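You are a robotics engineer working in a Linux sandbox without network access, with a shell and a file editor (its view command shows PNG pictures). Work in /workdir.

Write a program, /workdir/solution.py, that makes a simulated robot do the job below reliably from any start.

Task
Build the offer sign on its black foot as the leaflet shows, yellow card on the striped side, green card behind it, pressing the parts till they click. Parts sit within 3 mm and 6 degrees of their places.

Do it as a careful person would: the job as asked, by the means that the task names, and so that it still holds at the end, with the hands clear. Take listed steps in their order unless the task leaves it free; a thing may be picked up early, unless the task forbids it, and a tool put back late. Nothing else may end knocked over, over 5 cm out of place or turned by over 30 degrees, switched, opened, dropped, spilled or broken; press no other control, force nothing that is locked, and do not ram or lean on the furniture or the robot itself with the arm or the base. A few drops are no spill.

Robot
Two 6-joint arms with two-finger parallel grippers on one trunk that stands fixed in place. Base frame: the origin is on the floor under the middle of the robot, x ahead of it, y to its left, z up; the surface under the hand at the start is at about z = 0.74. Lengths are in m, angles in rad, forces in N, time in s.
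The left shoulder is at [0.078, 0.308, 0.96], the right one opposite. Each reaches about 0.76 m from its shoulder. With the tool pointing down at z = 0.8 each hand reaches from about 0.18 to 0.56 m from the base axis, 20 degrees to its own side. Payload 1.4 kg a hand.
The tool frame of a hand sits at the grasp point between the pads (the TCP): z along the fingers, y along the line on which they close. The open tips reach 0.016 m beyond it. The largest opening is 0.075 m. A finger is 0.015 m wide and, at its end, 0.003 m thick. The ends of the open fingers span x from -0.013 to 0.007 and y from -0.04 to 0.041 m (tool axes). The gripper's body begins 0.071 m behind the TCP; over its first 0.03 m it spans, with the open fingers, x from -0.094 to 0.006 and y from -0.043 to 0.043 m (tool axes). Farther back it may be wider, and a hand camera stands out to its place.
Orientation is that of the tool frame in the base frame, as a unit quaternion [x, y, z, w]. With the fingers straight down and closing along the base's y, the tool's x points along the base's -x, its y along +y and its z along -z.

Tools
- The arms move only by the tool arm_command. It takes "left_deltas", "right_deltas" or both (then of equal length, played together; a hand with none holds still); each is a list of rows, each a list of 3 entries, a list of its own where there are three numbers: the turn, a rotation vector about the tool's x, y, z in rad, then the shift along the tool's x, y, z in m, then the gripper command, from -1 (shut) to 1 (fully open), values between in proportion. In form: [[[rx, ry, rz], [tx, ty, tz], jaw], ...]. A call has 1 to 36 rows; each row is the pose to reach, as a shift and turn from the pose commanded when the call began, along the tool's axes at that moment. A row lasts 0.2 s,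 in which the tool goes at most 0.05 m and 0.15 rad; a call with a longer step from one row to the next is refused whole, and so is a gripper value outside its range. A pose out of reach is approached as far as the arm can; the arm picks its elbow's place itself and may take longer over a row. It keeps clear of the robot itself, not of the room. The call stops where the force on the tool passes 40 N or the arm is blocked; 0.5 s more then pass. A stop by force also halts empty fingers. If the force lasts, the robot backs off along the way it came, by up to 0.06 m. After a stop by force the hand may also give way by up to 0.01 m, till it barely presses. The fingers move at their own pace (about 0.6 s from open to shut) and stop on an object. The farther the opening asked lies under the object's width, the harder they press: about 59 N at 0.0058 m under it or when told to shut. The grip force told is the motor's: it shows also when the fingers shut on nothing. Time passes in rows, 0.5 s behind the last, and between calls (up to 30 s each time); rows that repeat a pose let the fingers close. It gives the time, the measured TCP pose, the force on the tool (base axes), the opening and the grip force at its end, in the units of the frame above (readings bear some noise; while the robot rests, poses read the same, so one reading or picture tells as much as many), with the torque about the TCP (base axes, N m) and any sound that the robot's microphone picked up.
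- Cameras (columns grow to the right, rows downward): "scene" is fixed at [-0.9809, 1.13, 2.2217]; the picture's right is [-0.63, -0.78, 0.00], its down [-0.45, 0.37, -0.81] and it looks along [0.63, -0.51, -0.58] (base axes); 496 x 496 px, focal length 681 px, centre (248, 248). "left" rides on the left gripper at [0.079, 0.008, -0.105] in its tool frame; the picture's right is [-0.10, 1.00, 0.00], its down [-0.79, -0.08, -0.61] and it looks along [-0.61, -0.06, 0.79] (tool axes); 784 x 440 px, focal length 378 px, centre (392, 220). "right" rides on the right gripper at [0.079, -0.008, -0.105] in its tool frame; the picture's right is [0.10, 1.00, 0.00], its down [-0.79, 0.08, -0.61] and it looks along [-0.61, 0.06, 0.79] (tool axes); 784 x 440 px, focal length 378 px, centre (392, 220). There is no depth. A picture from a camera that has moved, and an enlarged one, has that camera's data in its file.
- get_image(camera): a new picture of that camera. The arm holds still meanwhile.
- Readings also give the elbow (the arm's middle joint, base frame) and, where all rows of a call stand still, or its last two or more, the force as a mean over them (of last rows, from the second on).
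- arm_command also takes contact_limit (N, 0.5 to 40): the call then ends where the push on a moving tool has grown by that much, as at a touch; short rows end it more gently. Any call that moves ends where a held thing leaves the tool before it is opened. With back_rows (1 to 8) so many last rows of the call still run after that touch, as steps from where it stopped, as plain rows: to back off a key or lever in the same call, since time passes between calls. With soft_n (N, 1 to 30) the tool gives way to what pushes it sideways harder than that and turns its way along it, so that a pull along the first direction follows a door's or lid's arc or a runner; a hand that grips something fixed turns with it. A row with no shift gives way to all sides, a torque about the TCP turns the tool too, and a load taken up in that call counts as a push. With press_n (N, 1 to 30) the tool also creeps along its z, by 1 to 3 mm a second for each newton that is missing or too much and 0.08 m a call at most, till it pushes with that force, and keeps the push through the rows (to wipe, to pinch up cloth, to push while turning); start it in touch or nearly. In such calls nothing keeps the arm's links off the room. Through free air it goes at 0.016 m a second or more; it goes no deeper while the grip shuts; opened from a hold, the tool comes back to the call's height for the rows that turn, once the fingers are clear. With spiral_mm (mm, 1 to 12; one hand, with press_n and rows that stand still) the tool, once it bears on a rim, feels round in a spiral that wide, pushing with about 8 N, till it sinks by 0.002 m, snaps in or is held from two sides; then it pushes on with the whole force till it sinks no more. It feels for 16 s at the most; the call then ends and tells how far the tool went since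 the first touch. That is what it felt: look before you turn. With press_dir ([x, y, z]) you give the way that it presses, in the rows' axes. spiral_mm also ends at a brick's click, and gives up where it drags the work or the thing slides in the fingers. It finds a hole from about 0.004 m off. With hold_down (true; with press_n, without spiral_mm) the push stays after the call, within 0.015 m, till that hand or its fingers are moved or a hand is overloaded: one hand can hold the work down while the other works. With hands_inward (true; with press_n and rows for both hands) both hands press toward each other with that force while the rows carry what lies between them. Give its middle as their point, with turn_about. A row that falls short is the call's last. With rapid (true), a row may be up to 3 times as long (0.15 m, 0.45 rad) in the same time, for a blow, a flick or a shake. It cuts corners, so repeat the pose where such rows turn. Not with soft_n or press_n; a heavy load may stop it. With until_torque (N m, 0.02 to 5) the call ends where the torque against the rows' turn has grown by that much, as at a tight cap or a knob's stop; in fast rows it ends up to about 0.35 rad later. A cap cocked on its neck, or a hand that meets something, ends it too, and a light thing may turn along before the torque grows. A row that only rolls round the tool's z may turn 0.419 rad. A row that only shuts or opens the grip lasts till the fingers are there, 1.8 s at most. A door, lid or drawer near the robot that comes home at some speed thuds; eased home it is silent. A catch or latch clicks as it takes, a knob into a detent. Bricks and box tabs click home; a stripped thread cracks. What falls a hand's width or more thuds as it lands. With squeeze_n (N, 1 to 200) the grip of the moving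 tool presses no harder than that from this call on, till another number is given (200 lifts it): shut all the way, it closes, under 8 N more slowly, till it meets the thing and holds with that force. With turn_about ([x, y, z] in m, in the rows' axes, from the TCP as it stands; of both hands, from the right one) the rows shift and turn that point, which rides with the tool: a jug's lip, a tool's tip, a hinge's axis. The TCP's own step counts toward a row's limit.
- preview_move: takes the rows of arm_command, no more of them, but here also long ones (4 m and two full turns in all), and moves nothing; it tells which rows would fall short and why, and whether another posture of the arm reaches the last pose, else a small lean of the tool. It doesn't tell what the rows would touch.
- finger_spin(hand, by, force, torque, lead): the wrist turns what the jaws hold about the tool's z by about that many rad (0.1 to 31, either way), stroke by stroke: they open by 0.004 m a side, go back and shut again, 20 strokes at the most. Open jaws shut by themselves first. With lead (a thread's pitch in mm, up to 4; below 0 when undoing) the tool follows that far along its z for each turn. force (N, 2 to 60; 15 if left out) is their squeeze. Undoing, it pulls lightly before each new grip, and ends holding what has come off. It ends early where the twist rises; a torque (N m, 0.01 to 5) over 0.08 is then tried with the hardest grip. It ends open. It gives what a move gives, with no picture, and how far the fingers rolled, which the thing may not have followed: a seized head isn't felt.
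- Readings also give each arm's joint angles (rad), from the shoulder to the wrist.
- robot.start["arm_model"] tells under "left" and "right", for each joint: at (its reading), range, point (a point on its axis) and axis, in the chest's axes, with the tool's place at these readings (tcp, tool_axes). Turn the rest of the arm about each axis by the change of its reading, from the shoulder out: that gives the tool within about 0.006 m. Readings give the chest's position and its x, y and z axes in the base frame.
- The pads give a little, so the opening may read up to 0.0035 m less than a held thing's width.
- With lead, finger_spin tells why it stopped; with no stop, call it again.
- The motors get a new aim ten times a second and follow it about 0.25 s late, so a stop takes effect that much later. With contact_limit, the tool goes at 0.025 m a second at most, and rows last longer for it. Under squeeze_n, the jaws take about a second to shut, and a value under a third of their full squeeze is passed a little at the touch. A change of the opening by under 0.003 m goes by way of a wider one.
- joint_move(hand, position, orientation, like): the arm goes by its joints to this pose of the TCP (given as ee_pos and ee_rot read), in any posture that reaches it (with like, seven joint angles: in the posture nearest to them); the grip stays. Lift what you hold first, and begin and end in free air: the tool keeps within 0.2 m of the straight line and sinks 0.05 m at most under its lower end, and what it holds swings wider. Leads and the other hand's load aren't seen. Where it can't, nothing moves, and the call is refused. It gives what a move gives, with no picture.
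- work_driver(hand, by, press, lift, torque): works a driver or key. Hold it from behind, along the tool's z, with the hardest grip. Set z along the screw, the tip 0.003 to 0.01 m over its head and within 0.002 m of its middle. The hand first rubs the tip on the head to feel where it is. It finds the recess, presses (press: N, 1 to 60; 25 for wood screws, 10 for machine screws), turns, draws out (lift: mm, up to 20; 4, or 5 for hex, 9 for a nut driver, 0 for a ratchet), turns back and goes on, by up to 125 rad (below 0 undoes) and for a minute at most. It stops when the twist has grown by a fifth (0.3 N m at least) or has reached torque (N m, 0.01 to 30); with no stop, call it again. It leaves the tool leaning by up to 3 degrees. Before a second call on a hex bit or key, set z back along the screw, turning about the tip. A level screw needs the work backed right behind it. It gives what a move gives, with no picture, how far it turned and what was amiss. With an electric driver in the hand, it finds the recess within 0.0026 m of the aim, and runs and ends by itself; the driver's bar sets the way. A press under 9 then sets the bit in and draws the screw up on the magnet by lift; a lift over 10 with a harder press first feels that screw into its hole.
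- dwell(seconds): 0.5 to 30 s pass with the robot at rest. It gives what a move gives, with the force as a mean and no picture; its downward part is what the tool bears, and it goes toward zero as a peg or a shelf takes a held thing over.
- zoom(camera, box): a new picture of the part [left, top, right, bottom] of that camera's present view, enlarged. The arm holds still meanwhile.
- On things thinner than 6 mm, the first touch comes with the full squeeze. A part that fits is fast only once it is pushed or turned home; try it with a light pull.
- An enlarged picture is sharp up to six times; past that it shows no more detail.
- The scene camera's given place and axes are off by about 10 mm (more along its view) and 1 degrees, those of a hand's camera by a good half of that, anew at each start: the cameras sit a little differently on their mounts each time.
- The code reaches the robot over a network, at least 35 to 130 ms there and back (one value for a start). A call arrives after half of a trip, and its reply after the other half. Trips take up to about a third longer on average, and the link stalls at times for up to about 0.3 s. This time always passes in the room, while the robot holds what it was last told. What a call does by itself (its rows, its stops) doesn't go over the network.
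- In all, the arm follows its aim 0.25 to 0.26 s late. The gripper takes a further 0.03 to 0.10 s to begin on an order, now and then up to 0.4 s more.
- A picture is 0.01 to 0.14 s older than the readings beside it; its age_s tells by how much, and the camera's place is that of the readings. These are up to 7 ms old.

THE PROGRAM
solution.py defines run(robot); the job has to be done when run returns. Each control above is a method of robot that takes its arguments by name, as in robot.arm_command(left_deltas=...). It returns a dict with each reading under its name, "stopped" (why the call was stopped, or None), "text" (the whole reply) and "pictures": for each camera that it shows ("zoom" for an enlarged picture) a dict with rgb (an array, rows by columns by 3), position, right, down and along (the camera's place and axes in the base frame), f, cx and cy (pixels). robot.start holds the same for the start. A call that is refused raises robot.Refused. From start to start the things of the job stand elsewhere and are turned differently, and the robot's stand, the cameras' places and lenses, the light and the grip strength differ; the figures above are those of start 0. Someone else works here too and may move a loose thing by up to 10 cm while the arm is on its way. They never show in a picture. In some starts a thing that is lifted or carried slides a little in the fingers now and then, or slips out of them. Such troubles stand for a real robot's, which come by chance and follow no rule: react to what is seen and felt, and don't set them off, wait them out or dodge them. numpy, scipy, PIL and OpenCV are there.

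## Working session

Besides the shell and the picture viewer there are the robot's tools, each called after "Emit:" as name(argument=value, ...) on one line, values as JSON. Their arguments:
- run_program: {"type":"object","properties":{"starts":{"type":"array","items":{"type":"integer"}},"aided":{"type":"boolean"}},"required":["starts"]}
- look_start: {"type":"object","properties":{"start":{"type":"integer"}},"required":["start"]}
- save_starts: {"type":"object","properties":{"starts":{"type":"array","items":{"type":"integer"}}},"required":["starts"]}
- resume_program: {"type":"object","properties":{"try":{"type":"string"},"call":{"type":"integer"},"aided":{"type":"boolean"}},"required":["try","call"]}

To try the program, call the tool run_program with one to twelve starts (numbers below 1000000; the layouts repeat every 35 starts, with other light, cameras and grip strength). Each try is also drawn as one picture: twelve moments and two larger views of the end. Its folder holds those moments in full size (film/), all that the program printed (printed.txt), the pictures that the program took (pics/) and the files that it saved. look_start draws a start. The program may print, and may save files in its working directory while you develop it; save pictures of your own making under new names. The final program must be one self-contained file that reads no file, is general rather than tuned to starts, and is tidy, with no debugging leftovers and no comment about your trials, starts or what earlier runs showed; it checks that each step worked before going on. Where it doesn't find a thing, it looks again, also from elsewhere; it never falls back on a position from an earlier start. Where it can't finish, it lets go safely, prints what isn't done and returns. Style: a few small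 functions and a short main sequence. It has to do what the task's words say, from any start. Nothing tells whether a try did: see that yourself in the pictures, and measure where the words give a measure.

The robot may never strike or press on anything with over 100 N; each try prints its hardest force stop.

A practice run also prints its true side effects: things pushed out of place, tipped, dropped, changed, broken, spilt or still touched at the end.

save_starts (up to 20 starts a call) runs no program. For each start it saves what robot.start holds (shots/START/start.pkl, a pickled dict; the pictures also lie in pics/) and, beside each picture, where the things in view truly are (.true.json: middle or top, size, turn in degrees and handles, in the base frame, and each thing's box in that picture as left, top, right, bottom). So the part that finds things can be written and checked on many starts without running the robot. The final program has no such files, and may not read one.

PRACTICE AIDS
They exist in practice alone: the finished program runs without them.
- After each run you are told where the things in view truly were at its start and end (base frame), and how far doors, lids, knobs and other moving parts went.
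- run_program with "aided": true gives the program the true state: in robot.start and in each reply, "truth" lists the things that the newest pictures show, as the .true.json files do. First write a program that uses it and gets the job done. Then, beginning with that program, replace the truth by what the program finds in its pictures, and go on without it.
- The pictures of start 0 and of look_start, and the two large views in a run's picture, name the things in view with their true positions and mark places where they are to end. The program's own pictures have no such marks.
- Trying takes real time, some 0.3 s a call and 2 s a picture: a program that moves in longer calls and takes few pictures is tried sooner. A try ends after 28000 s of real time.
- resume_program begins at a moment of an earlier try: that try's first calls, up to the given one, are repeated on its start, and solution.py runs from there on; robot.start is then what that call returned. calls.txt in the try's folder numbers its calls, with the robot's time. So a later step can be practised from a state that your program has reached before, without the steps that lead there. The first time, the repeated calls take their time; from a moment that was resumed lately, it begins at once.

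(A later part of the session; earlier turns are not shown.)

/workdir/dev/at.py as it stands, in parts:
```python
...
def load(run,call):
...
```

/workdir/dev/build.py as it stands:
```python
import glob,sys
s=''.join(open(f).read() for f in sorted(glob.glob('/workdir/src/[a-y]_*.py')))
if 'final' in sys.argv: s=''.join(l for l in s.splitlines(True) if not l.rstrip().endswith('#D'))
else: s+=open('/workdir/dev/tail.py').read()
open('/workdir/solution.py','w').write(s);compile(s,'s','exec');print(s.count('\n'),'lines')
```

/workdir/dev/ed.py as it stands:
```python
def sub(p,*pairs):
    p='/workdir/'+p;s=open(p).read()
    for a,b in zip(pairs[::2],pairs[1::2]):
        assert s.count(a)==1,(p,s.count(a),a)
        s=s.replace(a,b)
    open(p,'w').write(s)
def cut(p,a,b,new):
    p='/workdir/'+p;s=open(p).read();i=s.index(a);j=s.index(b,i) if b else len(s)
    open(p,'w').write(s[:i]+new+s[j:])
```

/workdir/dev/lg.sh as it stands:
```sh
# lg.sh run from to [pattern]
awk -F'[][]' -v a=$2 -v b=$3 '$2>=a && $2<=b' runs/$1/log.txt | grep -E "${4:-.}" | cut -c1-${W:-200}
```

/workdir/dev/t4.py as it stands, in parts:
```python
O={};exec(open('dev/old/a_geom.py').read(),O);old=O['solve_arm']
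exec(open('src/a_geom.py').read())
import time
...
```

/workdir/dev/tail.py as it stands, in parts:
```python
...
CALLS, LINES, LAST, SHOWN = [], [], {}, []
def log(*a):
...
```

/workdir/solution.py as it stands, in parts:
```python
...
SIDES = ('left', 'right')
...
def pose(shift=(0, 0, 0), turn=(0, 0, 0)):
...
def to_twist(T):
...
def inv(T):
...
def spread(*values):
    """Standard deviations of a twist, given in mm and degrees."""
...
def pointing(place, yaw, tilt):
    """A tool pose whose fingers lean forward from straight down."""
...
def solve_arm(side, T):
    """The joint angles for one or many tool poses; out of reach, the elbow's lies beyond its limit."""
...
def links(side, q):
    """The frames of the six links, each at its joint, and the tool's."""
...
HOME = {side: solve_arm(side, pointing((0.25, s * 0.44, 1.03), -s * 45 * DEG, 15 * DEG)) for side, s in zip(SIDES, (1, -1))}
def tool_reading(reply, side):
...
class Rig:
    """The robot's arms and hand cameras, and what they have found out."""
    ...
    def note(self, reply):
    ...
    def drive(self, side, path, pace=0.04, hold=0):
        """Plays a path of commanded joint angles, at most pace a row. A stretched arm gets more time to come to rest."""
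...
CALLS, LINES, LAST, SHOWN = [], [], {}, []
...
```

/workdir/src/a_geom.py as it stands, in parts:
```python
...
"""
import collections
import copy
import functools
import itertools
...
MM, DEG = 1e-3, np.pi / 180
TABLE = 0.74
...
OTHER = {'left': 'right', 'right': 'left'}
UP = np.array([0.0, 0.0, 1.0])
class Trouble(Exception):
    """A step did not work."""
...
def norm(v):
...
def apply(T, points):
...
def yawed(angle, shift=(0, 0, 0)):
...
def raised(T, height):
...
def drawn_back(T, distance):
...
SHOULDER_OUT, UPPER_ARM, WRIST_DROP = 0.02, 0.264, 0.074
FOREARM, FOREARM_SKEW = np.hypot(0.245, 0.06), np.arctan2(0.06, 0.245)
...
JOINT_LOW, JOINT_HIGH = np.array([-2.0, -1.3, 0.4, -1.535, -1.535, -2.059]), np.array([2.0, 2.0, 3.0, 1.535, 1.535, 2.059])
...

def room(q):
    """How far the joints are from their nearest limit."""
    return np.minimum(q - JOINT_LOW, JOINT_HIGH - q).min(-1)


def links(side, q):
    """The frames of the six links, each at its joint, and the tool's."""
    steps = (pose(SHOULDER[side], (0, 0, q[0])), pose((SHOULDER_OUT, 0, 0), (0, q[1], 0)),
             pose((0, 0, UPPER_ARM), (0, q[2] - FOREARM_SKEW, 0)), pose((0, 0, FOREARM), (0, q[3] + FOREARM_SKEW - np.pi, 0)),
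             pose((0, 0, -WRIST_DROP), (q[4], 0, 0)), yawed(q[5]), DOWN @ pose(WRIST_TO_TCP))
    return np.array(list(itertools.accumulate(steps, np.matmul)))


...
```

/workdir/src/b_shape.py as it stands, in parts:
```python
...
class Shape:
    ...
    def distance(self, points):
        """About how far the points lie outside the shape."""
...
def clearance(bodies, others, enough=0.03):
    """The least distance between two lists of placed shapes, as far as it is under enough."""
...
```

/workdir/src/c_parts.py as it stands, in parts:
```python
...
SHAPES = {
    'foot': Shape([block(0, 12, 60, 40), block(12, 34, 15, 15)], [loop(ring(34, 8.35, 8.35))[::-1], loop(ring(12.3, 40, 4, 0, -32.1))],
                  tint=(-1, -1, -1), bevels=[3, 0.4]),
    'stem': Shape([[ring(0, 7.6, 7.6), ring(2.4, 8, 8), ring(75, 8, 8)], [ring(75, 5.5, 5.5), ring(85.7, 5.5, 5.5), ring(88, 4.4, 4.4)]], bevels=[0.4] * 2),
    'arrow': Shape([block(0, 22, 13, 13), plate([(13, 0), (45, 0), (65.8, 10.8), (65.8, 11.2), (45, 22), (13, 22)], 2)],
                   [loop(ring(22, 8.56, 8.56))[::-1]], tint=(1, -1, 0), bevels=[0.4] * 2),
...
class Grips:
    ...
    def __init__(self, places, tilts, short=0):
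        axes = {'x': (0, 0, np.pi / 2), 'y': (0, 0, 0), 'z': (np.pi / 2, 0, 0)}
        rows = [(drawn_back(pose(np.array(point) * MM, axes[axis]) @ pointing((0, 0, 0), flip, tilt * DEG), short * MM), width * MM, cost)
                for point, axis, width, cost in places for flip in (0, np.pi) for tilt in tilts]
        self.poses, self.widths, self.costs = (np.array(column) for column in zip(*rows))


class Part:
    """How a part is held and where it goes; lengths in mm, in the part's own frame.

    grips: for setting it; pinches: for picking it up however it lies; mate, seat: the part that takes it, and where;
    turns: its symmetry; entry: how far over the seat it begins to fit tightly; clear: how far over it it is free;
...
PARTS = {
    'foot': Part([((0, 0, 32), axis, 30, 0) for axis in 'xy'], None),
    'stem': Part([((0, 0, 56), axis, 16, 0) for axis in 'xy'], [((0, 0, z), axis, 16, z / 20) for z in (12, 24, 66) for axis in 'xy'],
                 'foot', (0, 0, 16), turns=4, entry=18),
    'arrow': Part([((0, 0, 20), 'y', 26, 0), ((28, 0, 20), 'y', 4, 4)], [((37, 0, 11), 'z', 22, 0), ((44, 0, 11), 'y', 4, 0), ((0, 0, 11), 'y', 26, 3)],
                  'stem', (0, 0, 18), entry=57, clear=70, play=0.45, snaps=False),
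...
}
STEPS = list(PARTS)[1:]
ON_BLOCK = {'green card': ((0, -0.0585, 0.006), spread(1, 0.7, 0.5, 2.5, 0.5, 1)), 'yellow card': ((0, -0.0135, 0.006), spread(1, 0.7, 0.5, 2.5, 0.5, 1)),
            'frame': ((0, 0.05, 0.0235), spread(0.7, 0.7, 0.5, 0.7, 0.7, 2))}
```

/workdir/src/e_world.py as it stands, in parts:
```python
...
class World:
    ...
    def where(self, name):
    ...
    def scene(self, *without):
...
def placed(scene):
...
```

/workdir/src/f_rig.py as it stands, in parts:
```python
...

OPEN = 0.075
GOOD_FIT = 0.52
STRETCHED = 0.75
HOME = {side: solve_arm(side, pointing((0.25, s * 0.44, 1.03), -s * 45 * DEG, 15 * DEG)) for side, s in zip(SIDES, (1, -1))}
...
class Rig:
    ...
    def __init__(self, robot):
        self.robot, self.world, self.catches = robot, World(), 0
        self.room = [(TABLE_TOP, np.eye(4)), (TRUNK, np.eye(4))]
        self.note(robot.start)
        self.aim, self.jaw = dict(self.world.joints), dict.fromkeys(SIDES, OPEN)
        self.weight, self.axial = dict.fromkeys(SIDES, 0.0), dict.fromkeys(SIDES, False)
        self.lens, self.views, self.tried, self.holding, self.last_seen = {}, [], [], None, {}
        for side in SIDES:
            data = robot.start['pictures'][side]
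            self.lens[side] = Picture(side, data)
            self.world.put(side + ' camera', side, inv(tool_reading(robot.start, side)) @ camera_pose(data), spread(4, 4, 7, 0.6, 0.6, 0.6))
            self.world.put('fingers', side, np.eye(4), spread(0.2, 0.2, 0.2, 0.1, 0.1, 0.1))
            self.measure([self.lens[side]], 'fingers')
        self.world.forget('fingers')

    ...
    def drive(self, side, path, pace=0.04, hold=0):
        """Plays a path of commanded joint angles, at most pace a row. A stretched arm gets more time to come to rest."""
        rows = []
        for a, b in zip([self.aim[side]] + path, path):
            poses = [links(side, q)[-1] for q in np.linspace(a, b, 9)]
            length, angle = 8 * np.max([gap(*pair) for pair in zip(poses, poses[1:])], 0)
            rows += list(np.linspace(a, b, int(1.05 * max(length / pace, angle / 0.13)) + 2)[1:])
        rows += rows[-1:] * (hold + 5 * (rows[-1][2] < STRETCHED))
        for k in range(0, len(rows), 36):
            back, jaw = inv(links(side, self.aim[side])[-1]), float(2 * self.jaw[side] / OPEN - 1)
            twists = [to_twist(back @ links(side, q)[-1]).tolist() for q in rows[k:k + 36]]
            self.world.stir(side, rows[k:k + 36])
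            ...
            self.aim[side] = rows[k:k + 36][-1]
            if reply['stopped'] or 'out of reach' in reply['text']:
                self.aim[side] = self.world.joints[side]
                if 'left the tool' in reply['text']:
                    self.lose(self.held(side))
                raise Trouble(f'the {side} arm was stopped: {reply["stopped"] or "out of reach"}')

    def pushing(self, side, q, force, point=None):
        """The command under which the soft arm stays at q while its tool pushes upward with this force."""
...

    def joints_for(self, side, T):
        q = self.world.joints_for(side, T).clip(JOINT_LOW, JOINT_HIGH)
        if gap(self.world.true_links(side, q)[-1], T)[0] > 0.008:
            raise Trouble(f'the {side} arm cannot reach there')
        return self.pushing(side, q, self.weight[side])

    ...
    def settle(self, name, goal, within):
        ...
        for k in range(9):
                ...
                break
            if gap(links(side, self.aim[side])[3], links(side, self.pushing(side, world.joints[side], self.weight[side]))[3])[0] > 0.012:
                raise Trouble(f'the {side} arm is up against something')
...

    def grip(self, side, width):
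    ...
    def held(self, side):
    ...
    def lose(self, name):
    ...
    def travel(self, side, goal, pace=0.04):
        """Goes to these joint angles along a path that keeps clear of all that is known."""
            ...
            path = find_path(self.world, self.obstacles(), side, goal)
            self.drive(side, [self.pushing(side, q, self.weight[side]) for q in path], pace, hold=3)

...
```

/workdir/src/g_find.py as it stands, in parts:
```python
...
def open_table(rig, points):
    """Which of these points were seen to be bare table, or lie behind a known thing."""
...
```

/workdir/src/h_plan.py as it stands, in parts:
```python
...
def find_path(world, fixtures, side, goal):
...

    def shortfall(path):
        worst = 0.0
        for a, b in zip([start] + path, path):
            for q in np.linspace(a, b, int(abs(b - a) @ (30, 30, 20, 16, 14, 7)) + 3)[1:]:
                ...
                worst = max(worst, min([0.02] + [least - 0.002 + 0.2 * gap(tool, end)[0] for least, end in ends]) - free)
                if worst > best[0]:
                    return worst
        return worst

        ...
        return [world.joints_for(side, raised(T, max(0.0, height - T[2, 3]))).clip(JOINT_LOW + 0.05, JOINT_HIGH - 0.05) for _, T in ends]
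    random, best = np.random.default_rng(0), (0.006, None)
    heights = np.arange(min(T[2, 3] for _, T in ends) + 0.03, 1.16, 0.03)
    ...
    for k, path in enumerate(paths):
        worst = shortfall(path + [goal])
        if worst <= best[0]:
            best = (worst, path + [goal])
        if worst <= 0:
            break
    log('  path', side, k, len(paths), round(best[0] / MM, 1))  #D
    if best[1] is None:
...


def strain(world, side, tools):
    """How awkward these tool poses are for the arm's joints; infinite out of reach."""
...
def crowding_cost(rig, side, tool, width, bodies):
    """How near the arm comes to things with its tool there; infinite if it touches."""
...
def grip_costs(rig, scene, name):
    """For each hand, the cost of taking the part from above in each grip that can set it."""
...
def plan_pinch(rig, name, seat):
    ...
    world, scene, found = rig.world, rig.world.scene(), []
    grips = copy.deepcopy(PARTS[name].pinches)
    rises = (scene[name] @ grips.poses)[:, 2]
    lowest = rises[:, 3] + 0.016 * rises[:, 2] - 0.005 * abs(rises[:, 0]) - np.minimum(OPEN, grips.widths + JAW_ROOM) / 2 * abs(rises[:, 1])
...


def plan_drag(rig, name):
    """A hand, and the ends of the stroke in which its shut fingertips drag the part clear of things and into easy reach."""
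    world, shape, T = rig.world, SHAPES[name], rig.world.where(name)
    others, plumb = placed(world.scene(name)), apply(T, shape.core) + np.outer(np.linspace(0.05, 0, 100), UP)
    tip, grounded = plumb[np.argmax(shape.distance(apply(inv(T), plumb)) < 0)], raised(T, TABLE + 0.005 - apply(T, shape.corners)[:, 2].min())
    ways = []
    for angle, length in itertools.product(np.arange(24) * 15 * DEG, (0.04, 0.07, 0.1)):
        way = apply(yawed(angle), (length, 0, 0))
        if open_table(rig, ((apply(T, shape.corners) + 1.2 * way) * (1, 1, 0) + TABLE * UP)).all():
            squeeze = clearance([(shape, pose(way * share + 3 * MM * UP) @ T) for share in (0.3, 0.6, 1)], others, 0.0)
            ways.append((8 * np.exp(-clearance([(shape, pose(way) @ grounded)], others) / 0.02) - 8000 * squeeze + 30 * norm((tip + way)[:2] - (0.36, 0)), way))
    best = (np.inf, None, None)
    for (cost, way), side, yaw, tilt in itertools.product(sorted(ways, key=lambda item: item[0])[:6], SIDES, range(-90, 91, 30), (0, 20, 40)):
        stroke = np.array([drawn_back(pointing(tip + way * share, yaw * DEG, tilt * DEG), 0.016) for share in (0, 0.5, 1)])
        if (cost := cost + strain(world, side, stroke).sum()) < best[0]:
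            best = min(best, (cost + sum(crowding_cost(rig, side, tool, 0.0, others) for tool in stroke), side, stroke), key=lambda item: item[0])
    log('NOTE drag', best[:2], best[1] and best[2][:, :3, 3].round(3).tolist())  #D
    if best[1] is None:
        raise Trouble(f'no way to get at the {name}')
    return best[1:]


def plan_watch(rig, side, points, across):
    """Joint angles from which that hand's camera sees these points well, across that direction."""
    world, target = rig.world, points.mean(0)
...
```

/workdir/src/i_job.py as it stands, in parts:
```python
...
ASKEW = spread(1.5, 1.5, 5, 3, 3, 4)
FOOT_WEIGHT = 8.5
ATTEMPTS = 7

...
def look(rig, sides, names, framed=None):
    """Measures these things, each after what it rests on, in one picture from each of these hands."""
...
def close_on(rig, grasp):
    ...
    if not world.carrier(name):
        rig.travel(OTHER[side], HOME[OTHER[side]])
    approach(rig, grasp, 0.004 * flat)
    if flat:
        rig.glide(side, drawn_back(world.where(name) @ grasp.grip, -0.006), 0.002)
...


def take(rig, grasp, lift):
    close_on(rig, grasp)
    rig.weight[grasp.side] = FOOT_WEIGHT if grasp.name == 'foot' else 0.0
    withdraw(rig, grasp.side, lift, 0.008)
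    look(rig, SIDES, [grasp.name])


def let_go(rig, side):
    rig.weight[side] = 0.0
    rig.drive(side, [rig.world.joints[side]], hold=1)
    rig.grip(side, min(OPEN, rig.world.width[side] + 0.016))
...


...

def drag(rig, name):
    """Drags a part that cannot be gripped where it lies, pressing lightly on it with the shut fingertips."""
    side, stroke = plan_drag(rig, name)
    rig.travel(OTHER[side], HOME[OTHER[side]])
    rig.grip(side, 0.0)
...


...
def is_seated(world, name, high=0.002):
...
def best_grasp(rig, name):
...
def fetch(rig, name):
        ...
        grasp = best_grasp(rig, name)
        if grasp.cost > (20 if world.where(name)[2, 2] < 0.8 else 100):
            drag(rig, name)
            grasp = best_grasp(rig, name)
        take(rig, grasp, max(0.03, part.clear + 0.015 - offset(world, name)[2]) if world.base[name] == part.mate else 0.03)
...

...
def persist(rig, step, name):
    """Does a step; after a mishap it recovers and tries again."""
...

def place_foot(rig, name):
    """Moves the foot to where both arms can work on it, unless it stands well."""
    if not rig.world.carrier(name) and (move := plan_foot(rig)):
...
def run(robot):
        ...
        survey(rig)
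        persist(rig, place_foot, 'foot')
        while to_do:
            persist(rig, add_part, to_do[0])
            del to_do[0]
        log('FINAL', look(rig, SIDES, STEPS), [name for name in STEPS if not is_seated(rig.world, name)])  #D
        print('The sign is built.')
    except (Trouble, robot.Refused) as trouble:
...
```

View /workdir/dev/v.png

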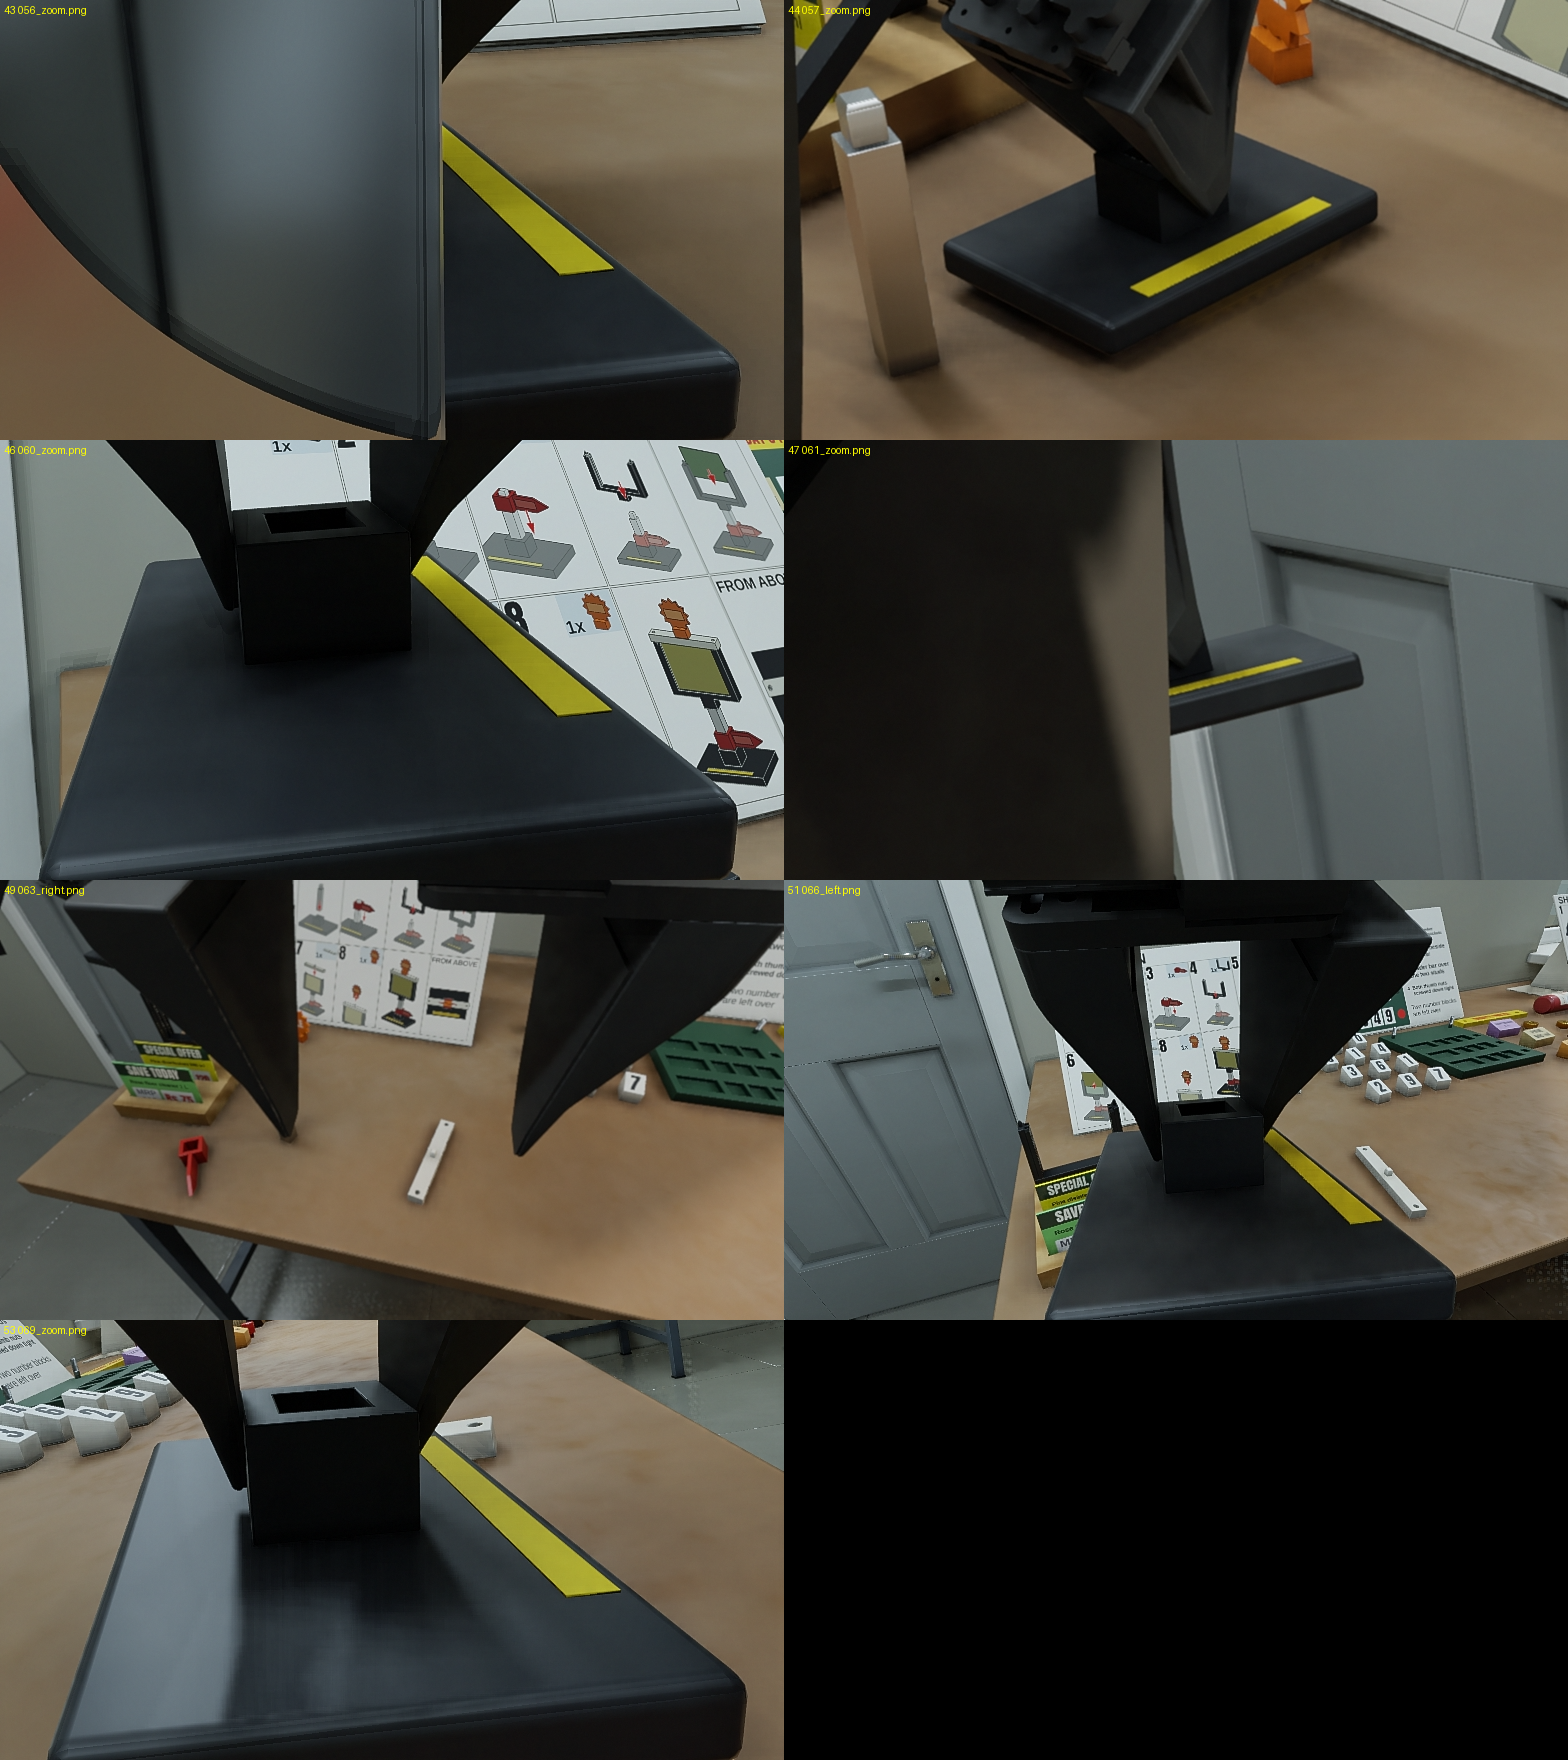

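```bash
cd /workdir && python3 - <<'E'
import pickle,numpy as np,sys
sys.path.insert(0,'.')
import solution as S
np.set_printoptions(precision=3,suppress=True,linewidth=200)
s,C=pickle.load(open('runs/045_start110/calls.pkl','rb'))
for k in (44,51):
    n,a,r=C[k]
    prev=[c[2] for c in C[:k] if c[0]=='arm_command' and 'left_deltas' in c[1]][-1]
    T0=S.tool_reading(prev,'left')
    for row in a['left_deltas'][::3]+a['left_deltas'][-1:]:
        T=T0@S.pose(row[1],row[0]); print(S.solve_arm('left',T),T[:3,3])
    print('got',S.solve_arm('left',S.tool_reading(r,'left')), r['text'][-300:])
E
```

```text
[-0.576  1.044  1.062  0.461  0.397  0.513] [0.575 0.018 0.801]
[-0.573  1.023  0.884  0.678  0.395  0.51 ] [0.578 0.018 0.852]
[-0.518  0.994  0.821  0.713  0.359  0.46 ] [0.599 0.039 0.887]
[-0.438  0.953  0.826  0.653  0.306  0.386] [0.628 0.072 0.914]
[-0.36   0.912  0.831  0.592  0.251  0.31 ] [0.653 0.107 0.944]
[-0.284  0.869  0.837  0.532  0.196  0.233] [0.675 0.144 0.975]
[-0.209  0.824  0.844  0.473  0.139  0.155] [0.691 0.183 1.009]
[-0.136  0.778  0.851  0.414  0.082  0.077] [0.703 0.222 1.045]
[-0.065  0.731  0.86   0.357  0.023 -0.003] [0.709 0.262 1.083]
[ 0.005  0.682  0.869  0.3   -0.036 -0.084] [0.709 0.301 1.121]
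[ 0.031  0.64   0.912  0.265 -0.089 -0.152] [0.704 0.312 1.136]
[-0.029  0.619  1.011  0.271 -0.126 -0.192] [0.694 0.269 1.102]
[-0.069  0.606  1.073  0.277 -0.152 -0.219] [0.684 0.241 1.08 ]
got [-0.039  0.544  1.386  0.399 -0.161 -0.139] , 1.2201]
left joints allow a turn about the tool's z of: [1.92, -2.094]
chest position: [0.0003, 0.0001, 0.96]
chest axes: [[1.0, 0.0, -0.0003], [0.0, 1.0, -0.0001], [0.0003, 0.0001, 1.0]]
stops so far: 1
stopped in row 36 (left hand): the arm was blocked; the commanded pose is now the measured one
[-0.673 -0.143  1.832  1.065  0.196  0.378] [0.294 0.135 1.014]
[-0.655 -0.026  1.845  0.861  0.109  0.207] [0.33  0.104 0.988]
[-0.639  0.092  1.855  0.663  0.021  0.041] [0.364 0.076 0.959]
[-0.625  0.208  1.862  0.472 -0.069 -0.124] [0.395 0.051 0.931]
[-0.611  0.322  1.869  0.287 -0.159 -0.287] [0.422 0.029 0.902]
[-0.599  0.433  1.876  0.108 -0.251 -0.45 ] [0.445 0.01  0.873]
[-0.586  0.541  1.883 -0.067 -0.344 -0.612] [ 0.463 -0.007  0.847]
[-0.578  0.61   1.889 -0.181 -0.406 -0.721] [ 0.473 -0.016  0.83 ]
[-0.578  0.61   1.889 -0.181 -0.406 -0.721] [ 0.473 -0.016  0.83 ]
got [-0.576  0.651  1.821 -0.032 -0.376 -0.714] : 0.1
right_joint angles: [0.613, -0.038, 0.0, 1.618, 1.372, 1.653, 0.433]
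right_elbow: [0.0657, -0.2939, 1.2237]
left joints allow a turn about the tool's z of: [1.222, -2.793]
chest position: [0.0001, 0.0, 0.96]
chest axes: [[1.0, 0.0, -0.0001], [0.0, 1.0, 0.0], [0.0001, 0.0, 1.0]]
stops so far: 1
```

```bash
cd /workdir && cat > dev/resid.py <<'E'
"""resid.py run: believed command minus reading, per hand, over the run"""
import pickle,numpy as np,sys
sys.path.insert(0,'.')
import solution as S
np.set_printoptions(precision=1,suppress=True,linewidth=200)
s,C=pickle.load(open('runs/'+sys.argv[1]+'/calls.pkl','rb'))
aim={k:S.tool_reading(s,k) for k in S.SIDES};acc={k:[] for k in S.SIDES}
def flush(k):
    for side in acc:
        if acc[side]:print('  to',k,side,len(acc[side]),np.median(acc[side],0))
        acc[side]=[]
for k,(n,a,r) in enumerate(C):
    if n!='arm_command':continue
    side=list(a)[0][:-7];row=a[side+'_deltas'][-1]
    aim[side]=aim[side]@S.pose(row[1],row[0])
    if r['stopped'] or 'out of reach' in r['text']:
        flush(k+1);print(k+1,side,str(r['stopped'])[:70]);aim[side]=S.tool_reading(r,side)
    else: acc[side].append(S.to_twist(S.inv(aim[side])@S.tool_reading(r,side))/S.spread(1,1,1,1,1,1))
flush(k)
E
python3 dev/resid.py 045_start110; python3 dev/resid.py 045_start107;  python3 dev/resid.py 045_start106 | head -8; grep -l joint_move dev/*.py dev/old/*.py 2>/dev/null
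```

```text
  to 45 left 14 [-0.6  0.  -0.   0.   0.   0. ]
  to 45 right 4 [ 0.6 -0.7  1.4 -0.   0.2 -0. ]
45 left stopped in row 36 (left hand): the arm was blocked; the commanded pose
  to 55 left 3 [25.4 36.4  8.7 -3.3  5.2  4.8]
  to 55 right 1 [ 0.4 -5.8  2.8 -0.3  0.1  0.2]
55 left stopped in row 23 (left hand): the arm was blocked; the commanded pose
  to 66 left 4 [ 7.3  7.1 -0.3 -0.5  0.6  0.9]
  to 66 right 1 [ 0.4 -5.8  2.9 -0.3  0.2  0.2]
66 left stopped in row 22 (left hand): the arm was blocked; the commanded pose
  to 73 left 1 [14.1 10.1 12.1  3.9 -6.9  0.7]
  to 73 right 1 [ 0.4 -5.8  2.8 -0.3  0.2  0.2]
73 left stopped in row 20 (left hand): the held thing left the tool; the comma
  to 117 left 15 [ 1.   1.8  0.4 -0.2  0.1 -0.2]
  to 117 right 6 [ 2.4 -7.   2.8 -0.3  0.1  0.3]
117 right None
  to 446 left 128 [ 1.3 -0.3  0.7 -0.1  0.3 -0.2]
  to 446 right 95 [-1.9  1.7 -2.9  0.  -0.1 -0. ]
  to 286 left 39 [-0.1  0.1  0.1  0.1  0.1 -0.1]
  to 286 right 149 [ 0.2  0.1 -0.2  0.   0.  -0.1]
  to 27 left 3 [-2.4  0.6  0.5 -0.1  0.1 -0.1]
  to 27 right 8 [-0.9 -0.1 -1.3 -0.1 -0.  -0. ]
27 right stopped in row 9 (right hand): the held thing left the tool; the comma
  to 269 left 77 [ 2.9  0.3  1.5  0.   0.3 -0. ]
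  to 269 right 85 [-0.3 -0.1 -1.4  0.1  0.   0. ]
269 right None
  to 274 left 2 [ 0.8 -0.3  1.  -0.  -0.   0. ]
274 right None
dev/base.py
```

```bash
cd /workdir && W=170 sh dev/lg.sh 045_start136 260 324 | grep -v "hue\|settle\|fit\|swoop\|path\|patch\|close" | head -50;  W=170 sh dev/lg.sh 045_start136 306 313 "fit"; grep -h "pop" runs/*/log.txt | cut -c1-100 | sort | awk '{$1="";print}' | sort | uniq -c
```

```text
[261]   off star [-0.15 -0.3  21.04 -0.55 -0.25 -0.06] [0.24 0.22 0.18 0.37 0.28 0.28]
[266]   off star [-0.24  0.31 12.83 -0.07 -0.05 -0.01] [0.21 0.19 0.16 0.31 0.22 0.25]
[267]   sink 2.8 [ 0.01 -0.22  2.58 -0.32 -0.15 -0.01] [ 1.3  1.6 -0.5] [-0.05  0.02 -0.24  0.03  0.03  0.04]
[268] TEXT None ['heard: snap, pop']
[268]   press 5 [ 0.45 -0.88 -0.86 -0.1  -0.06 -0.18] [-0.38, -0.11, 3.78] 3
[269]   press 9 [ 0.54 -0.99 -1.26 -0.1  -0.06 -0.21] [0.22, -0.54, 9.75] 3
[270]   press 14 [ 1.24 -1.09 -2.29 -0.39 -0.4  -0.12] [-0.38, -0.45, 12.29] 3
[271]   press 20 [ 1.24 -2.37 -3.43 -0.66 -0.32 -0.03] [-0.32, 0.07, 18.27] 3
[277]   off star [ 0.02 -0.08  0.26 -0.39 -0.1   0.13] [0.18 0.18 0.15 0.3  0.2  0.26]
[277] SET star 3
[277] STEP star 1.2 right [0.   0.   0.02] 25
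[287] gripped star 0.0151
[288]   press 5 [ 0.46 -0.6  -0.55 -0.24 -0.03  0.09] [0.39, -0.13, 4.94] 3
[289]   press 9 [ 1.13 -0.53 -1.34 -0.09 -0.19  0.02] [0.95, 0.14, 9.79] 3
[290]   press 14 [ 1.23 -1.31 -2.49 -0.29 -0.19 -0.04] [0.58, -0.12, 13.37] 3
[291]   press 20 [ 2.27 -2.16 -3.6  -0.62 -0.53 -0.11] [0.98, 0.05, 18.94] 3
[297]   off star [ 0.08 -0.04  0.32 -0.35  0.25  0.  ] [0.39 0.19 0.47 0.29 0.34 0.29]
[297] SET star 3
[297] STEP rail 2.3 right [0.    0.    0.018] 40
[306] TEXT None ['heard: snap']
[306] gripped rail 0.0166
[312]   off rail [-0.04 -0.01  0.35  0.03  0.32 -0.05] [0.49 0.43 0.65 0.78 0.58 0.29]
[312] TROUBLE star the frame is not seen where it should be
[322] FINAL {'foot': True, 'stem': True, 'arrow': True, 'frame': True, 'green card': None, 'yellow card': True, 'rail': True, 'star': True} []
[324] cpu 102
[312]     fit r f995 rail q0.76 sh0.27 n130 su0 e1.41
      3  TEXT None ['heard: pop']
      2  TEXT None ['heard: snap, pop']
```

```bash
cd /workdir && python3 dev/build.py && cat >> solution.py <<'E'

def real_run(robot):
    rig = Rig(robot); w = rig.world
    def resid(tag):
        print(tag, *[(to_twist(inv(links(s, rig.aim[s])[-1]) @ links(s, w.joints[s])[-1]) / spread(1,1,1,1,1,1)).round(1) for s in SIDES])
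    def tour(tag):
        for s, k in (('left', 1), ('right', -1)):
            rig.drive(s, [solve_arm(s, pointing((0.3, k*0.2, 1.0), 0, 0.3))], hold=3)
        resid(tag + ' A')
        for s in SIDES: rig.drive(s, [HOME[s]], hold=3)
        resid(tag + ' H')
    tour('0'); tour('1')
    r = robot.arm_command(right_deltas=[[[0,0,0],[0,0.04*k,0],1] for k in (1,2,3)], contact_limit=0.5)
    rig.note(r); print(r['stopped'])
    rig.aim['right'] = w.joints['right']
    tour('2'); tour('3')
    for s in SIDES:
        T = links(s, w.joints[s])[-1]; rig.aim[s] = w.joints[s]
        r = robot.joint_move(hand=s, position=T[:3, 3].tolist(), orientation=Rotation.from_matrix(T[:3, :3]).as_quat().tolist(), like=LAST[s + '_joint angles'])
        rig.note(r); print(r['time_s'], r['stopped'], [l for l in r['text'].split('\n') if not l.startswith(('left', 'right', 'chest'))])
        resid('jm')
    tour('4'); tour('5')
E
```

```text
1847 lines
```

Emit:
run_program(starts=[107])

```text
start 107: the program ran to its end; ended at 70 s after 27 calls; force stops 0; side effects: none; picture: runs/046_start107/film.png
truly, at the start (base frame, m): sign foot middle [0.509, -0.085, 0.757], turned -93.0 degrees; pointer arrow middle [0.36, 0.028, 0.751], turned 39.0 degrees; green offer card middle [0.447, 0.077, 0.782], turned -92.0 degrees; yellow offer card middle [0.492, 0.075, 0.782], turned -92.0 degrees; sign stem middle [0.425, -0.084, 0.784], turned -119.0 degrees; card frame middle [0.555, 0.073, 0.817], turned -92.0 degrees; top rail middle [0.331, -0.193, 0.75], turned 62.0 degrees; sale star middle [0.408, -0.191, 0.771], turned 133.0 degrees; number two block middle [0.56, -0.444, 0.756], turned -85.0 degrees; number nine block middle [0.56, -0.507, 0.756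], turned -94.0 degrees; parts block middle [0.505, 0.075, 0.758], turned -92.0 degrees; number three block middle [0.632, -0.444, 0.756], turned -91.0 degrees
truly, at the end (base frame, m): sign foot middle [0.509, -0.085, 0.757], turned -93.0 degrees; pointer arrow middle [0.36, 0.028, 0.751], turned 39.0 degrees; green offer card middle [0.447, 0.077, 0.782], turned -92.0 degrees; yellow offer card middle [0.492, 0.075, 0.782], turned -92.0 degrees; sign stem middle [0.425, -0.084, 0.784], turned -119.0 degrees; card frame middle [0.555, 0.073, 0.817], turned -92.0 degrees; top rail middle [0.331, -0.193, 0.75], turned 62.0 degrees; sale star middle [0.408, -0.191, 0.771], turned 133.0 degrees; number two block middle [0.56, -0.444, 0.756], turned -85.0 degrees; number nine block middle [0.56, -0.507, 0.756], turned -94.0 degrees; number seven block middle [0.56, -0.57, 0.756], turned -99.0 degrees
0 A [ 0.3  0.6 -0.2  0.3  0.2 -0.1] [-0.3  0.2  0.2 -0.1  0.1  0. ]
0 H [ 0.6  0.3  1.6  0.1  0.3 -0.1] [ 0.3 -0.1  0.3 -0.1  0.   0.1]
1 A [ 0.8 -1.7 -0.6  0.5  0.3  0. ] [-1.1  2.2 -0.5 -0.1 -0.2 -0.2]
1 H [ 0.6 -0.4  1.3  0.1  0.2  0.2] [ 1.1 -0.5  1.   0.3  0.1 -0.2]
stopped in row 1 (right hand): the force on the tool changed by as much as was asked; the commanded pose now lies on the row's line, as far along as the tool got
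2 A [ 2.8  0.   1.7  0.3  0.4 -0.1] [-2.3  1.  -2.6 -0.4  0.2  0.2]
2 H [ 0.6 -0.8  1.8  0.2  0.4  0.1] [-0.5 -1.3  1.2 -0.1  0.   0.3]
3 A [ 2.1 -0.1  2.   0.   0.4  0.2] [-2.6  1.7 -2.2 -0.5  0.1 -0. ]
3 H [ 1.7  0.6  2.4 -0.1  0.5 -0.1] [-0.8 -0.4 -0.2 -0.   0.2  0.4]
46.1 None ['time_s: 46.1']
jm [ 0.4  0.1 -0.1 -0.  -0.   0. ] [-0.8 -0.4 -0.2 -0.   0.2  0.4]
46.9 None ['time_s: 46.9']
jm [ 0.4  0.1 -0.1 -0.  -0.   0. ] [ 0.3 -0.1 -0.1 -0.  -0.   0. ]
4 A [ 0.8 -0.9  0.8  0.   0.1 -0. ] [-0.3 -0.5 -0.1 -0.3  0.2  0.1]
4 H [ 0.2  0.4 -0.2 -0.1  0.5 -0.1] [0.7 0.1 0.7 0.1 0.1 0. ]
5 A [-0.9 -1.7 -0.6  0.4  0.1  0.2] [ 0.3  0.3 -0.7 -0.3  0.1 -0.2]
5 H [ 0.7 -0.4  2.4  0.2 -0.  -0.1] [ 0.2 -0.4  0.3  0.2  0.3  0.3]
```

```bash
cd /workdir && grep -n "weight" src/*.py | cut -c1-160; PYTHONPATH=dev:$PYTHONPATH python3 - <<'E'
from ed import *
cut('src/a_geom.py','def room(q):','def links(','''def room(q):
    """How far the joints are from their nearest limit, and the wrist from the first joint's axis."""
    lift, bend, pitch = np.moveaxis(np.cumsum(q[..., 1:4], -1), -1, 0)
    out = SHOULDER_OUT + UPPER_ARM * np.sin(lift) + FOREARM * np.sin(bend - FOREARM_SKEW) + WRIST_DROP * np.sin(pitch)
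    return np.minimum(np.minimum(q - JOINT_LOW, JOINT_HIGH - q).min(-1), 10 * (out - 0.07))


''')
sub('src/f_rig.py',
"        self.weight, self.axial = dict.fromkeys(SIDES, 0.0), dict.fromkeys(SIDES, False)\n","        self.axial = dict.fromkeys(SIDES, False)\n",
"OPEN = 0.075\n","OPEN = 0.075\nFOOT_WEIGHT = 8.5\n",
'''                self.aim[side] = self.world.joints[side]
                if 'left the tool' in reply['text']:
                    self.lose(self.held(side))
                raise Trouble(f'the {side} arm was stopped: {reply["stopped"] or "out of reach"}')
''','''                if 'left the tool' in reply['text'] and self.held(side):
                    self.lose(self.held(side))
                self.aim_anew(reply)
                raise Trouble(f'the {side} arm was stopped: {reply["stopped"] or "out of reach"}')

    def aim_anew(self, reply):
        """A stop changes both commanded poses by an unknown amount, so they are set again, to where the hands are."""
        for side in SIDES:
            self.aim[side] = self.bearing(side, self.world.joints[side])
            T = links(side, self.aim[side])[-1]
            with contextlib.suppress(self.robot.Refused):
                self.note(self.robot.joint_move(hand=side, position=T[:3, 3].tolist(), orientation=Rotation.from_matrix(T[:3, :3]).as_quat().tolist(),
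                                                like=reply[side + '_joint angles']))
''',
'''    def joints_for(self, side, T):
''','''    def bearing(self, side, q):
        """The command under which the arm stays at q with its load."""
        return self.pushing(side, q, FOOT_WEIGHT) if self.held(side) == 'foot' else q

    def joints_for(self, side, T):
''',
"return self.pushing(side, q, self.weight[side])","return self.bearing(side, q)",
"self.pushing(side, world.joints[side], self.weight[side]))[3]","self.bearing(side, world.joints[side]))[3]",
"[self.pushing(side, q, self.weight[side]) for q in path]","[self.bearing(side, q) for q in path]")
sub('src/a_geom.py',"import collections\n","import collections\nimport contextlib\n")
sub('src/i_job.py',"FOOT_WEIGHT = 8.5\n","",
"    rig.weight[grasp.side] = FOOT_WEIGHT if grasp.name == 'foot' else 0.0\n","",
"def let_go(rig, side):\n    rig.weight[side] = 0.0\n","def let_go(rig, side):\n",
"            rig.weight[side] = 0.0\n","",
'''    rig.travel(OTHER[side], HOME[OTHER[side]])
    rig.grip(side, 0.0)
''','''    for hand in SIDES:
        rig.travel(hand, HOME[hand])
    rig.grip(side, 0.0)
''',
"        log('FINAL', look(rig, SIDES, STEPS), [name for name in STEPS if not is_seated(rig.world, name)])  #D\n","",
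'''def place_foot(rig, name):
''','''def draw_near(rig, name):
    """Drags a part into reach if neither hand could grip it where it stands, even with nothing round it."""
    if min(costs.min() for costs in grip_costs(rig, {name: rig.world.where(name)}, name).values()) == np.inf:
        drag(rig, name)


def place_foot(rig, name):
''',
"        persist(rig, place_foot, 'foot')\n","""        for name in ('arrow', 'rail'):
            persist(rig, draw_near, name)
        persist(rig, place_foot, 'foot')
""")
sub('src/h_plan.py',
'''    def shortfall(path):
        worst = 0.0
''','''    def shortfall(path, limit):
        worst = 0.0
''',
'''                if worst > best[0]:
                    return worst
''','''                if worst > limit or room(q) < -0.1:
                    return np.inf
''',
'''        worst = shortfall(path + [goal])
        if worst <= best[0]:
            best = (worst, path + [goal])
        if worst <= 0:
            break
''','''        detour = 2 * MM * (1 - np.exp(-k / 40))
        if detour >= best[0]:
            break
        best = min(best, (detour + shortfall(path + [goal], best[0] - detour), path + [goal]), key=lambda item: item[0])
''',
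"random, best = np.random.default_rng(0), (0.006, None)","random, best = np.random.default_rng(0), (0.007, None)",
"    log('  path', side, k, len(paths), round(best[0] / MM, 1))  #D","    log('  path', side, k, best[1] and len(best[1]), round(max(0, best[0] / MM - 0.6), 1))  #D",
)
E
grep -n "weight" src/*.py | cut -c1-160
```

```text
src/d_see.py:138:                weight = backing * outline.worth / (outline.blur ** 2 + 0.25 * (width - widths[-1]) ** 2)
src/d_see.py:139:                self.knowledge, off = pull.T @ (pull * weight[:, None]), to_twist(inv(expected) @ self.T)
src/d_see.py:140:                self.T = self.T @ from_twist(np.linalg.solve(self.knowledge + prior, pull.T @ (weight * miss) - prior @ off))
src/f_rig.py:14:    return np.average([fit.score for fit in fits], weights=[fit.share + 0.01 for fit in fits])
src/f_rig.py:25:        self.weight, self.axial = dict.fromkeys(SIDES, 0.0), dict.fromkeys(SIDES, False)
src/f_rig.py:75:        return self.pushing(side, q, self.weight[side])
src/f_rig.py:94:            if gap(links(side, self.aim[side])[3], links(side, self.pushing(side, world.joints[side], self.weight[side]))[3])[0] > 0.012:
src/f_rig.py:119:            self.drive(side, [self.pushing(side, q, self.weight[side]) for q in path], pace, hold=3)
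src/i_job.py:91:    rig.weight[grasp.side] = FOOT_WEIGHT if grasp.name == 'foot' else 0.0
src/i_job.py:97:    rig.weight[side] = 0.0
src/i_job.py:318:            rig.weight[side] = 0.0
src/d_see.py:138:                weight = backing * outline.worth / (outline.blur ** 2 + 0.25 * (width - widths[-1]) ** 2)
src/d_see.py:139:                self.knowledge, off = pull.T @ (pull * weight[:, None]), to_twist(inv(expected) @ self.T)
src/d_see.py:140:                self.T = self.T @ from_twist(np.linalg.solve(self.knowledge + prior, pull.T @ (weight * miss) - prior @ off))
src/f_rig.py:15:    return np.average([fit.score for fit in fits], weights=[fit.share + 0.01 for fit in fits])
```

```bash
cd /workdir && PYTHONPATH=dev:$PYTHONPATH python3 - <<'E'
from ed import *
cut('src/h_plan.py','def plan_drag(','def plan_watch(','''def plan_drag(rig, name):
    """A hand, and the stroke in which its shut fingertips drag the part clear of things and into easy reach; None if there is none."""
    world, shape, T = rig.world, SHAPES[name], rig.world.where(name)
    others, grounded = placed(world.scene(name)), raised(T, TABLE + 0.005 - apply(T, shape.corners)[:, 2].min())
    ways, tips, best = [], [], (np.inf, None)
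    for aside in (0, -0.02, 0.02):
        plumb = apply(T, shape.core + (aside, 0, 0)) + np.outer(np.linspace(0.05, 0, 100), UP)
        tip = plumb[np.argmax(shape.distance(apply(inv(T), plumb)) < 0)]
        tips.append((500 * (tip[2] - plumb[-1, 2]) + 150 * abs(aside), tip))
    for angle, length in itertools.product(np.arange(24) * 15 * DEG, (0.04, 0.07, 0.1)):
        way = apply(yawed(angle), (length, 0, 0))
        if open_table(rig, ((apply(T, shape.corners) + 1.2 * way) * (1, 1, 0) + TABLE * UP)).all():
            squeeze = clearance([(shape, pose(way * share + 3 * MM * UP) @ T) for share in (0.3, 0.6, 1)], others, 0.0)
            ways.append((8 * np.exp(-clearance([(shape, pose(way) @ grounded)], others) / 0.02) - 8000 * squeeze + 30 * norm((T[:3, 3] + way)[:2] - (0.36, 0)), way))
    ways.sort(key=lambda item: item[0])
    for (tip_cost, tip), (way_cost, way), side, yaw, tilt in itertools.product(tips, ways[:8], SIDES, range(-150, 180, 30), (0, 20, 40)):
        stroke = np.array([drawn_back(pointing(tip + way * share, yaw * DEG, tilt * DEG), 0.016) for share in (0, 0.5, 1)])
        if (cost := tip_cost + way_cost + strain(world, side, stroke).sum()) < best[0]:
            best = min(best, (cost + sum(crowding_cost(rig, side, tool, 0.0, others) for tool in stroke), (side, stroke)), key=lambda item: item[0])
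    log('NOTE drag', round(best[0], 1), best[1] and (best[1][0], best[1][1][::2, :3, 3].round(3).tolist(), best[1][1][0, :3, 2].round(2)))  #D
    return best[1]


''')
sub('src/h_plan.py',"    grips = copy.deepcopy(PARTS[name].pinches)\n","    grips = PARTS[name].pinches + PARTS[name].grips\n")
sub('src/c_parts.py','''        self.poses, self.widths, self.costs = (np.array(column) for column in zip(*rows))
''','''        self.poses, self.widths, self.costs = (np.array(column) for column in zip(*rows))

    def __add__(self, other):
        both = copy.copy(self)
        vars(both).update({key: np.concatenate([column, vars(other)[key]]) for key, column in vars(self).items()})
        return both
''')
sub('src/i_job.py','''def drag(rig, name):
    """Drags a part that cannot be gripped where it lies, pressing lightly on it with the shut fingertips."""
    side, stroke = plan_drag(rig, name)
''','''def drag(rig, name, side, stroke):
    """Drags a part that cannot be gripped where it lies, pressing lightly on it with the shut fingertips."""
''',
'''        if grasp.cost > (20 if world.where(name)[2, 2] < 0.8 else 100):
            drag(rig, name)
''','''        if grasp.cost > (20 if world.where(name)[2, 2] < 0.8 else 100) and (plan := plan_drag(rig, name)):
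            drag(rig, name, *plan)
''',
'''    if min(costs.min() for costs in grip_costs(rig, {name: rig.world.where(name)}, name).values()) == np.inf:
        drag(rig, name)
''','''    picks = grip_costs(rig, {name: rig.world.where(name)}, name)
    if all(costs.min() == np.inf for costs in picks.values()) and (plan := plan_drag(rig, name)):
        drag(rig, name, *plan)
''')
E
python3 dev/build.py; cat > /tmp/t1.py <<'E'
import sys,time;sys.path.insert(0,'/workdir/dev')
from at import *
for run,call,name in (('045_start128',52,'arrow'),('045_start138',16,'rail'),('045_start138',244,'rail')):
    G,rig=load(run,call);globals().update({k:v for k,v in G.items() if k not in('run','call','name')});w=rig.world;T=w.where(name);print(name,T[:3,3],T[:3,0])
    print({s:c.min() for s,c in grip_costs(rig,{name:T},name).items()})
    t=time.time();g=best_grasp(rig,name);print(g.cost,g.side,time.time()-t);t=time.time();plan_drag(rig,name);print(time.time()-t,*LINES,sep='\n')
E
python3 /tmp/t1.py
```

```text
1873 lines
arrow [0.613 0.04  0.74 ] [ 0.322 -0.947 -0.   ]
{'left': np.float64(3.5921203589573287), 'right': np.float64(inf)}
34.91464028461949 left 2.773226737976074
0.5222158432006836
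[0]   pinch left 3 15 2.7 34.9
[0]   pinch left 3 14 6.2 38.4
[0]   pinch left 2 4 7.2 39.1
[0] NOTE drag 13.5 ('left', [[0.604, 0.046, 0.774], [0.507, 0.02, 0.774]], array([ 0.56, -0.32, -0.77]))Traceback (most recent call last):
  File "/workdir/dev/at.py", line 18, in <module>
    pickle.dump(dict(world=vars(r.world),aim=r.aim,jaw=r.jaw,weight=r.weight,axial=r.axial,catches=r.catches,leaflet=r.room[2][1],last_seen=r.last_seen,tried=[tuple(g) for g in r.tried],holding=r.holding and tuple(r.holding),
                                                                                                                     ~~~~~~^^^
IndexError: list index out of range
Traceback (most recent call last):
  File "/tmp/t1.py", line 4, in <module>
    G,rig=load(run,call);globals().update({k:v for k,v in G.items() if k not in('run','call','name')});w=rig.world;T=w.where(name);print(name,T[:3,3],T[:3,0])
          ~~~~^^^^^^^^^^
  File "/workdir/dev/at.py", line 7, in load
    st=pickle.load(open(f,'rb'));rig=G['Rig'].__new__(G['Rig']);rig.world=G['World']();vars(rig.world).update(st.pop('world'))
                   ~~~~^^^^^^^^
FileNotFoundError: [Errno 2] No such file or directory: '/tmp/rig_045_start138_16.pkl'
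```

```bash
cd /workdir && PYTHONPATH=dev:$PYTHONPATH python3 - <<'E'
from ed import *
sub('src/i_job.py',"if grasp.cost > (20 if world.where(name)[2, 2] < 0.8 else 100) and","if grasp.cost > (25 if name in SQUAT or world.where(name)[2, 2] < 0.8 else 100) and",
"for name in ('arrow', 'rail'):","for name in SQUAT:")
sub('src/c_parts.py',"STEPS = list(PARTS)[1:]\n","STEPS = list(PARTS)[1:]\nSQUAT = ('arrow', 'rail')\n")
sub('dev/at.py',"weight=r.weight,","")
E
python3 dev/build.py; sed -i "s/('045_start128',52,'arrow'),//; s/,16,/,17,/" /tmp/t1.py;  python3 /tmp/t1.py
```

```text
1874 lines
rail [0.198 0.091 0.74 ] [0.245 0.97  0.001]
{'left': np.float64(inf), 'right': np.float64(inf)}
inf None 0.43019580841064453
3.531392812728882
[0] NOTE drag 12.9 ('left', [[0.198, 0.091, 0.776], [0.269, 0.02, 0.776]], array([ 0.,  0., -1.]))
rail [0.201 0.09  0.741] [ 0.25   0.968 -0.   ]
{'left': np.float64(inf), 'right': np.float64(inf)}
inf None 0.7655994892120361
7.855215311050415
[0] NOTE drag inf None
```

```bash
cd /workdir && sed -i 's/tips.append((500 \* (tip/tips.append((1000 * (tip/' src/h_plan.py && python3 dev/build.py && python3 /tmp/t1.py | grep NOTE
```

```text
1874 lines
[0] NOTE drag 17.4 ('left', [[0.203, 0.11, 0.767], [0.299, 0.084, 0.767]], array([ 0.,  0., -1.]))
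[0] NOTE drag inf None
```

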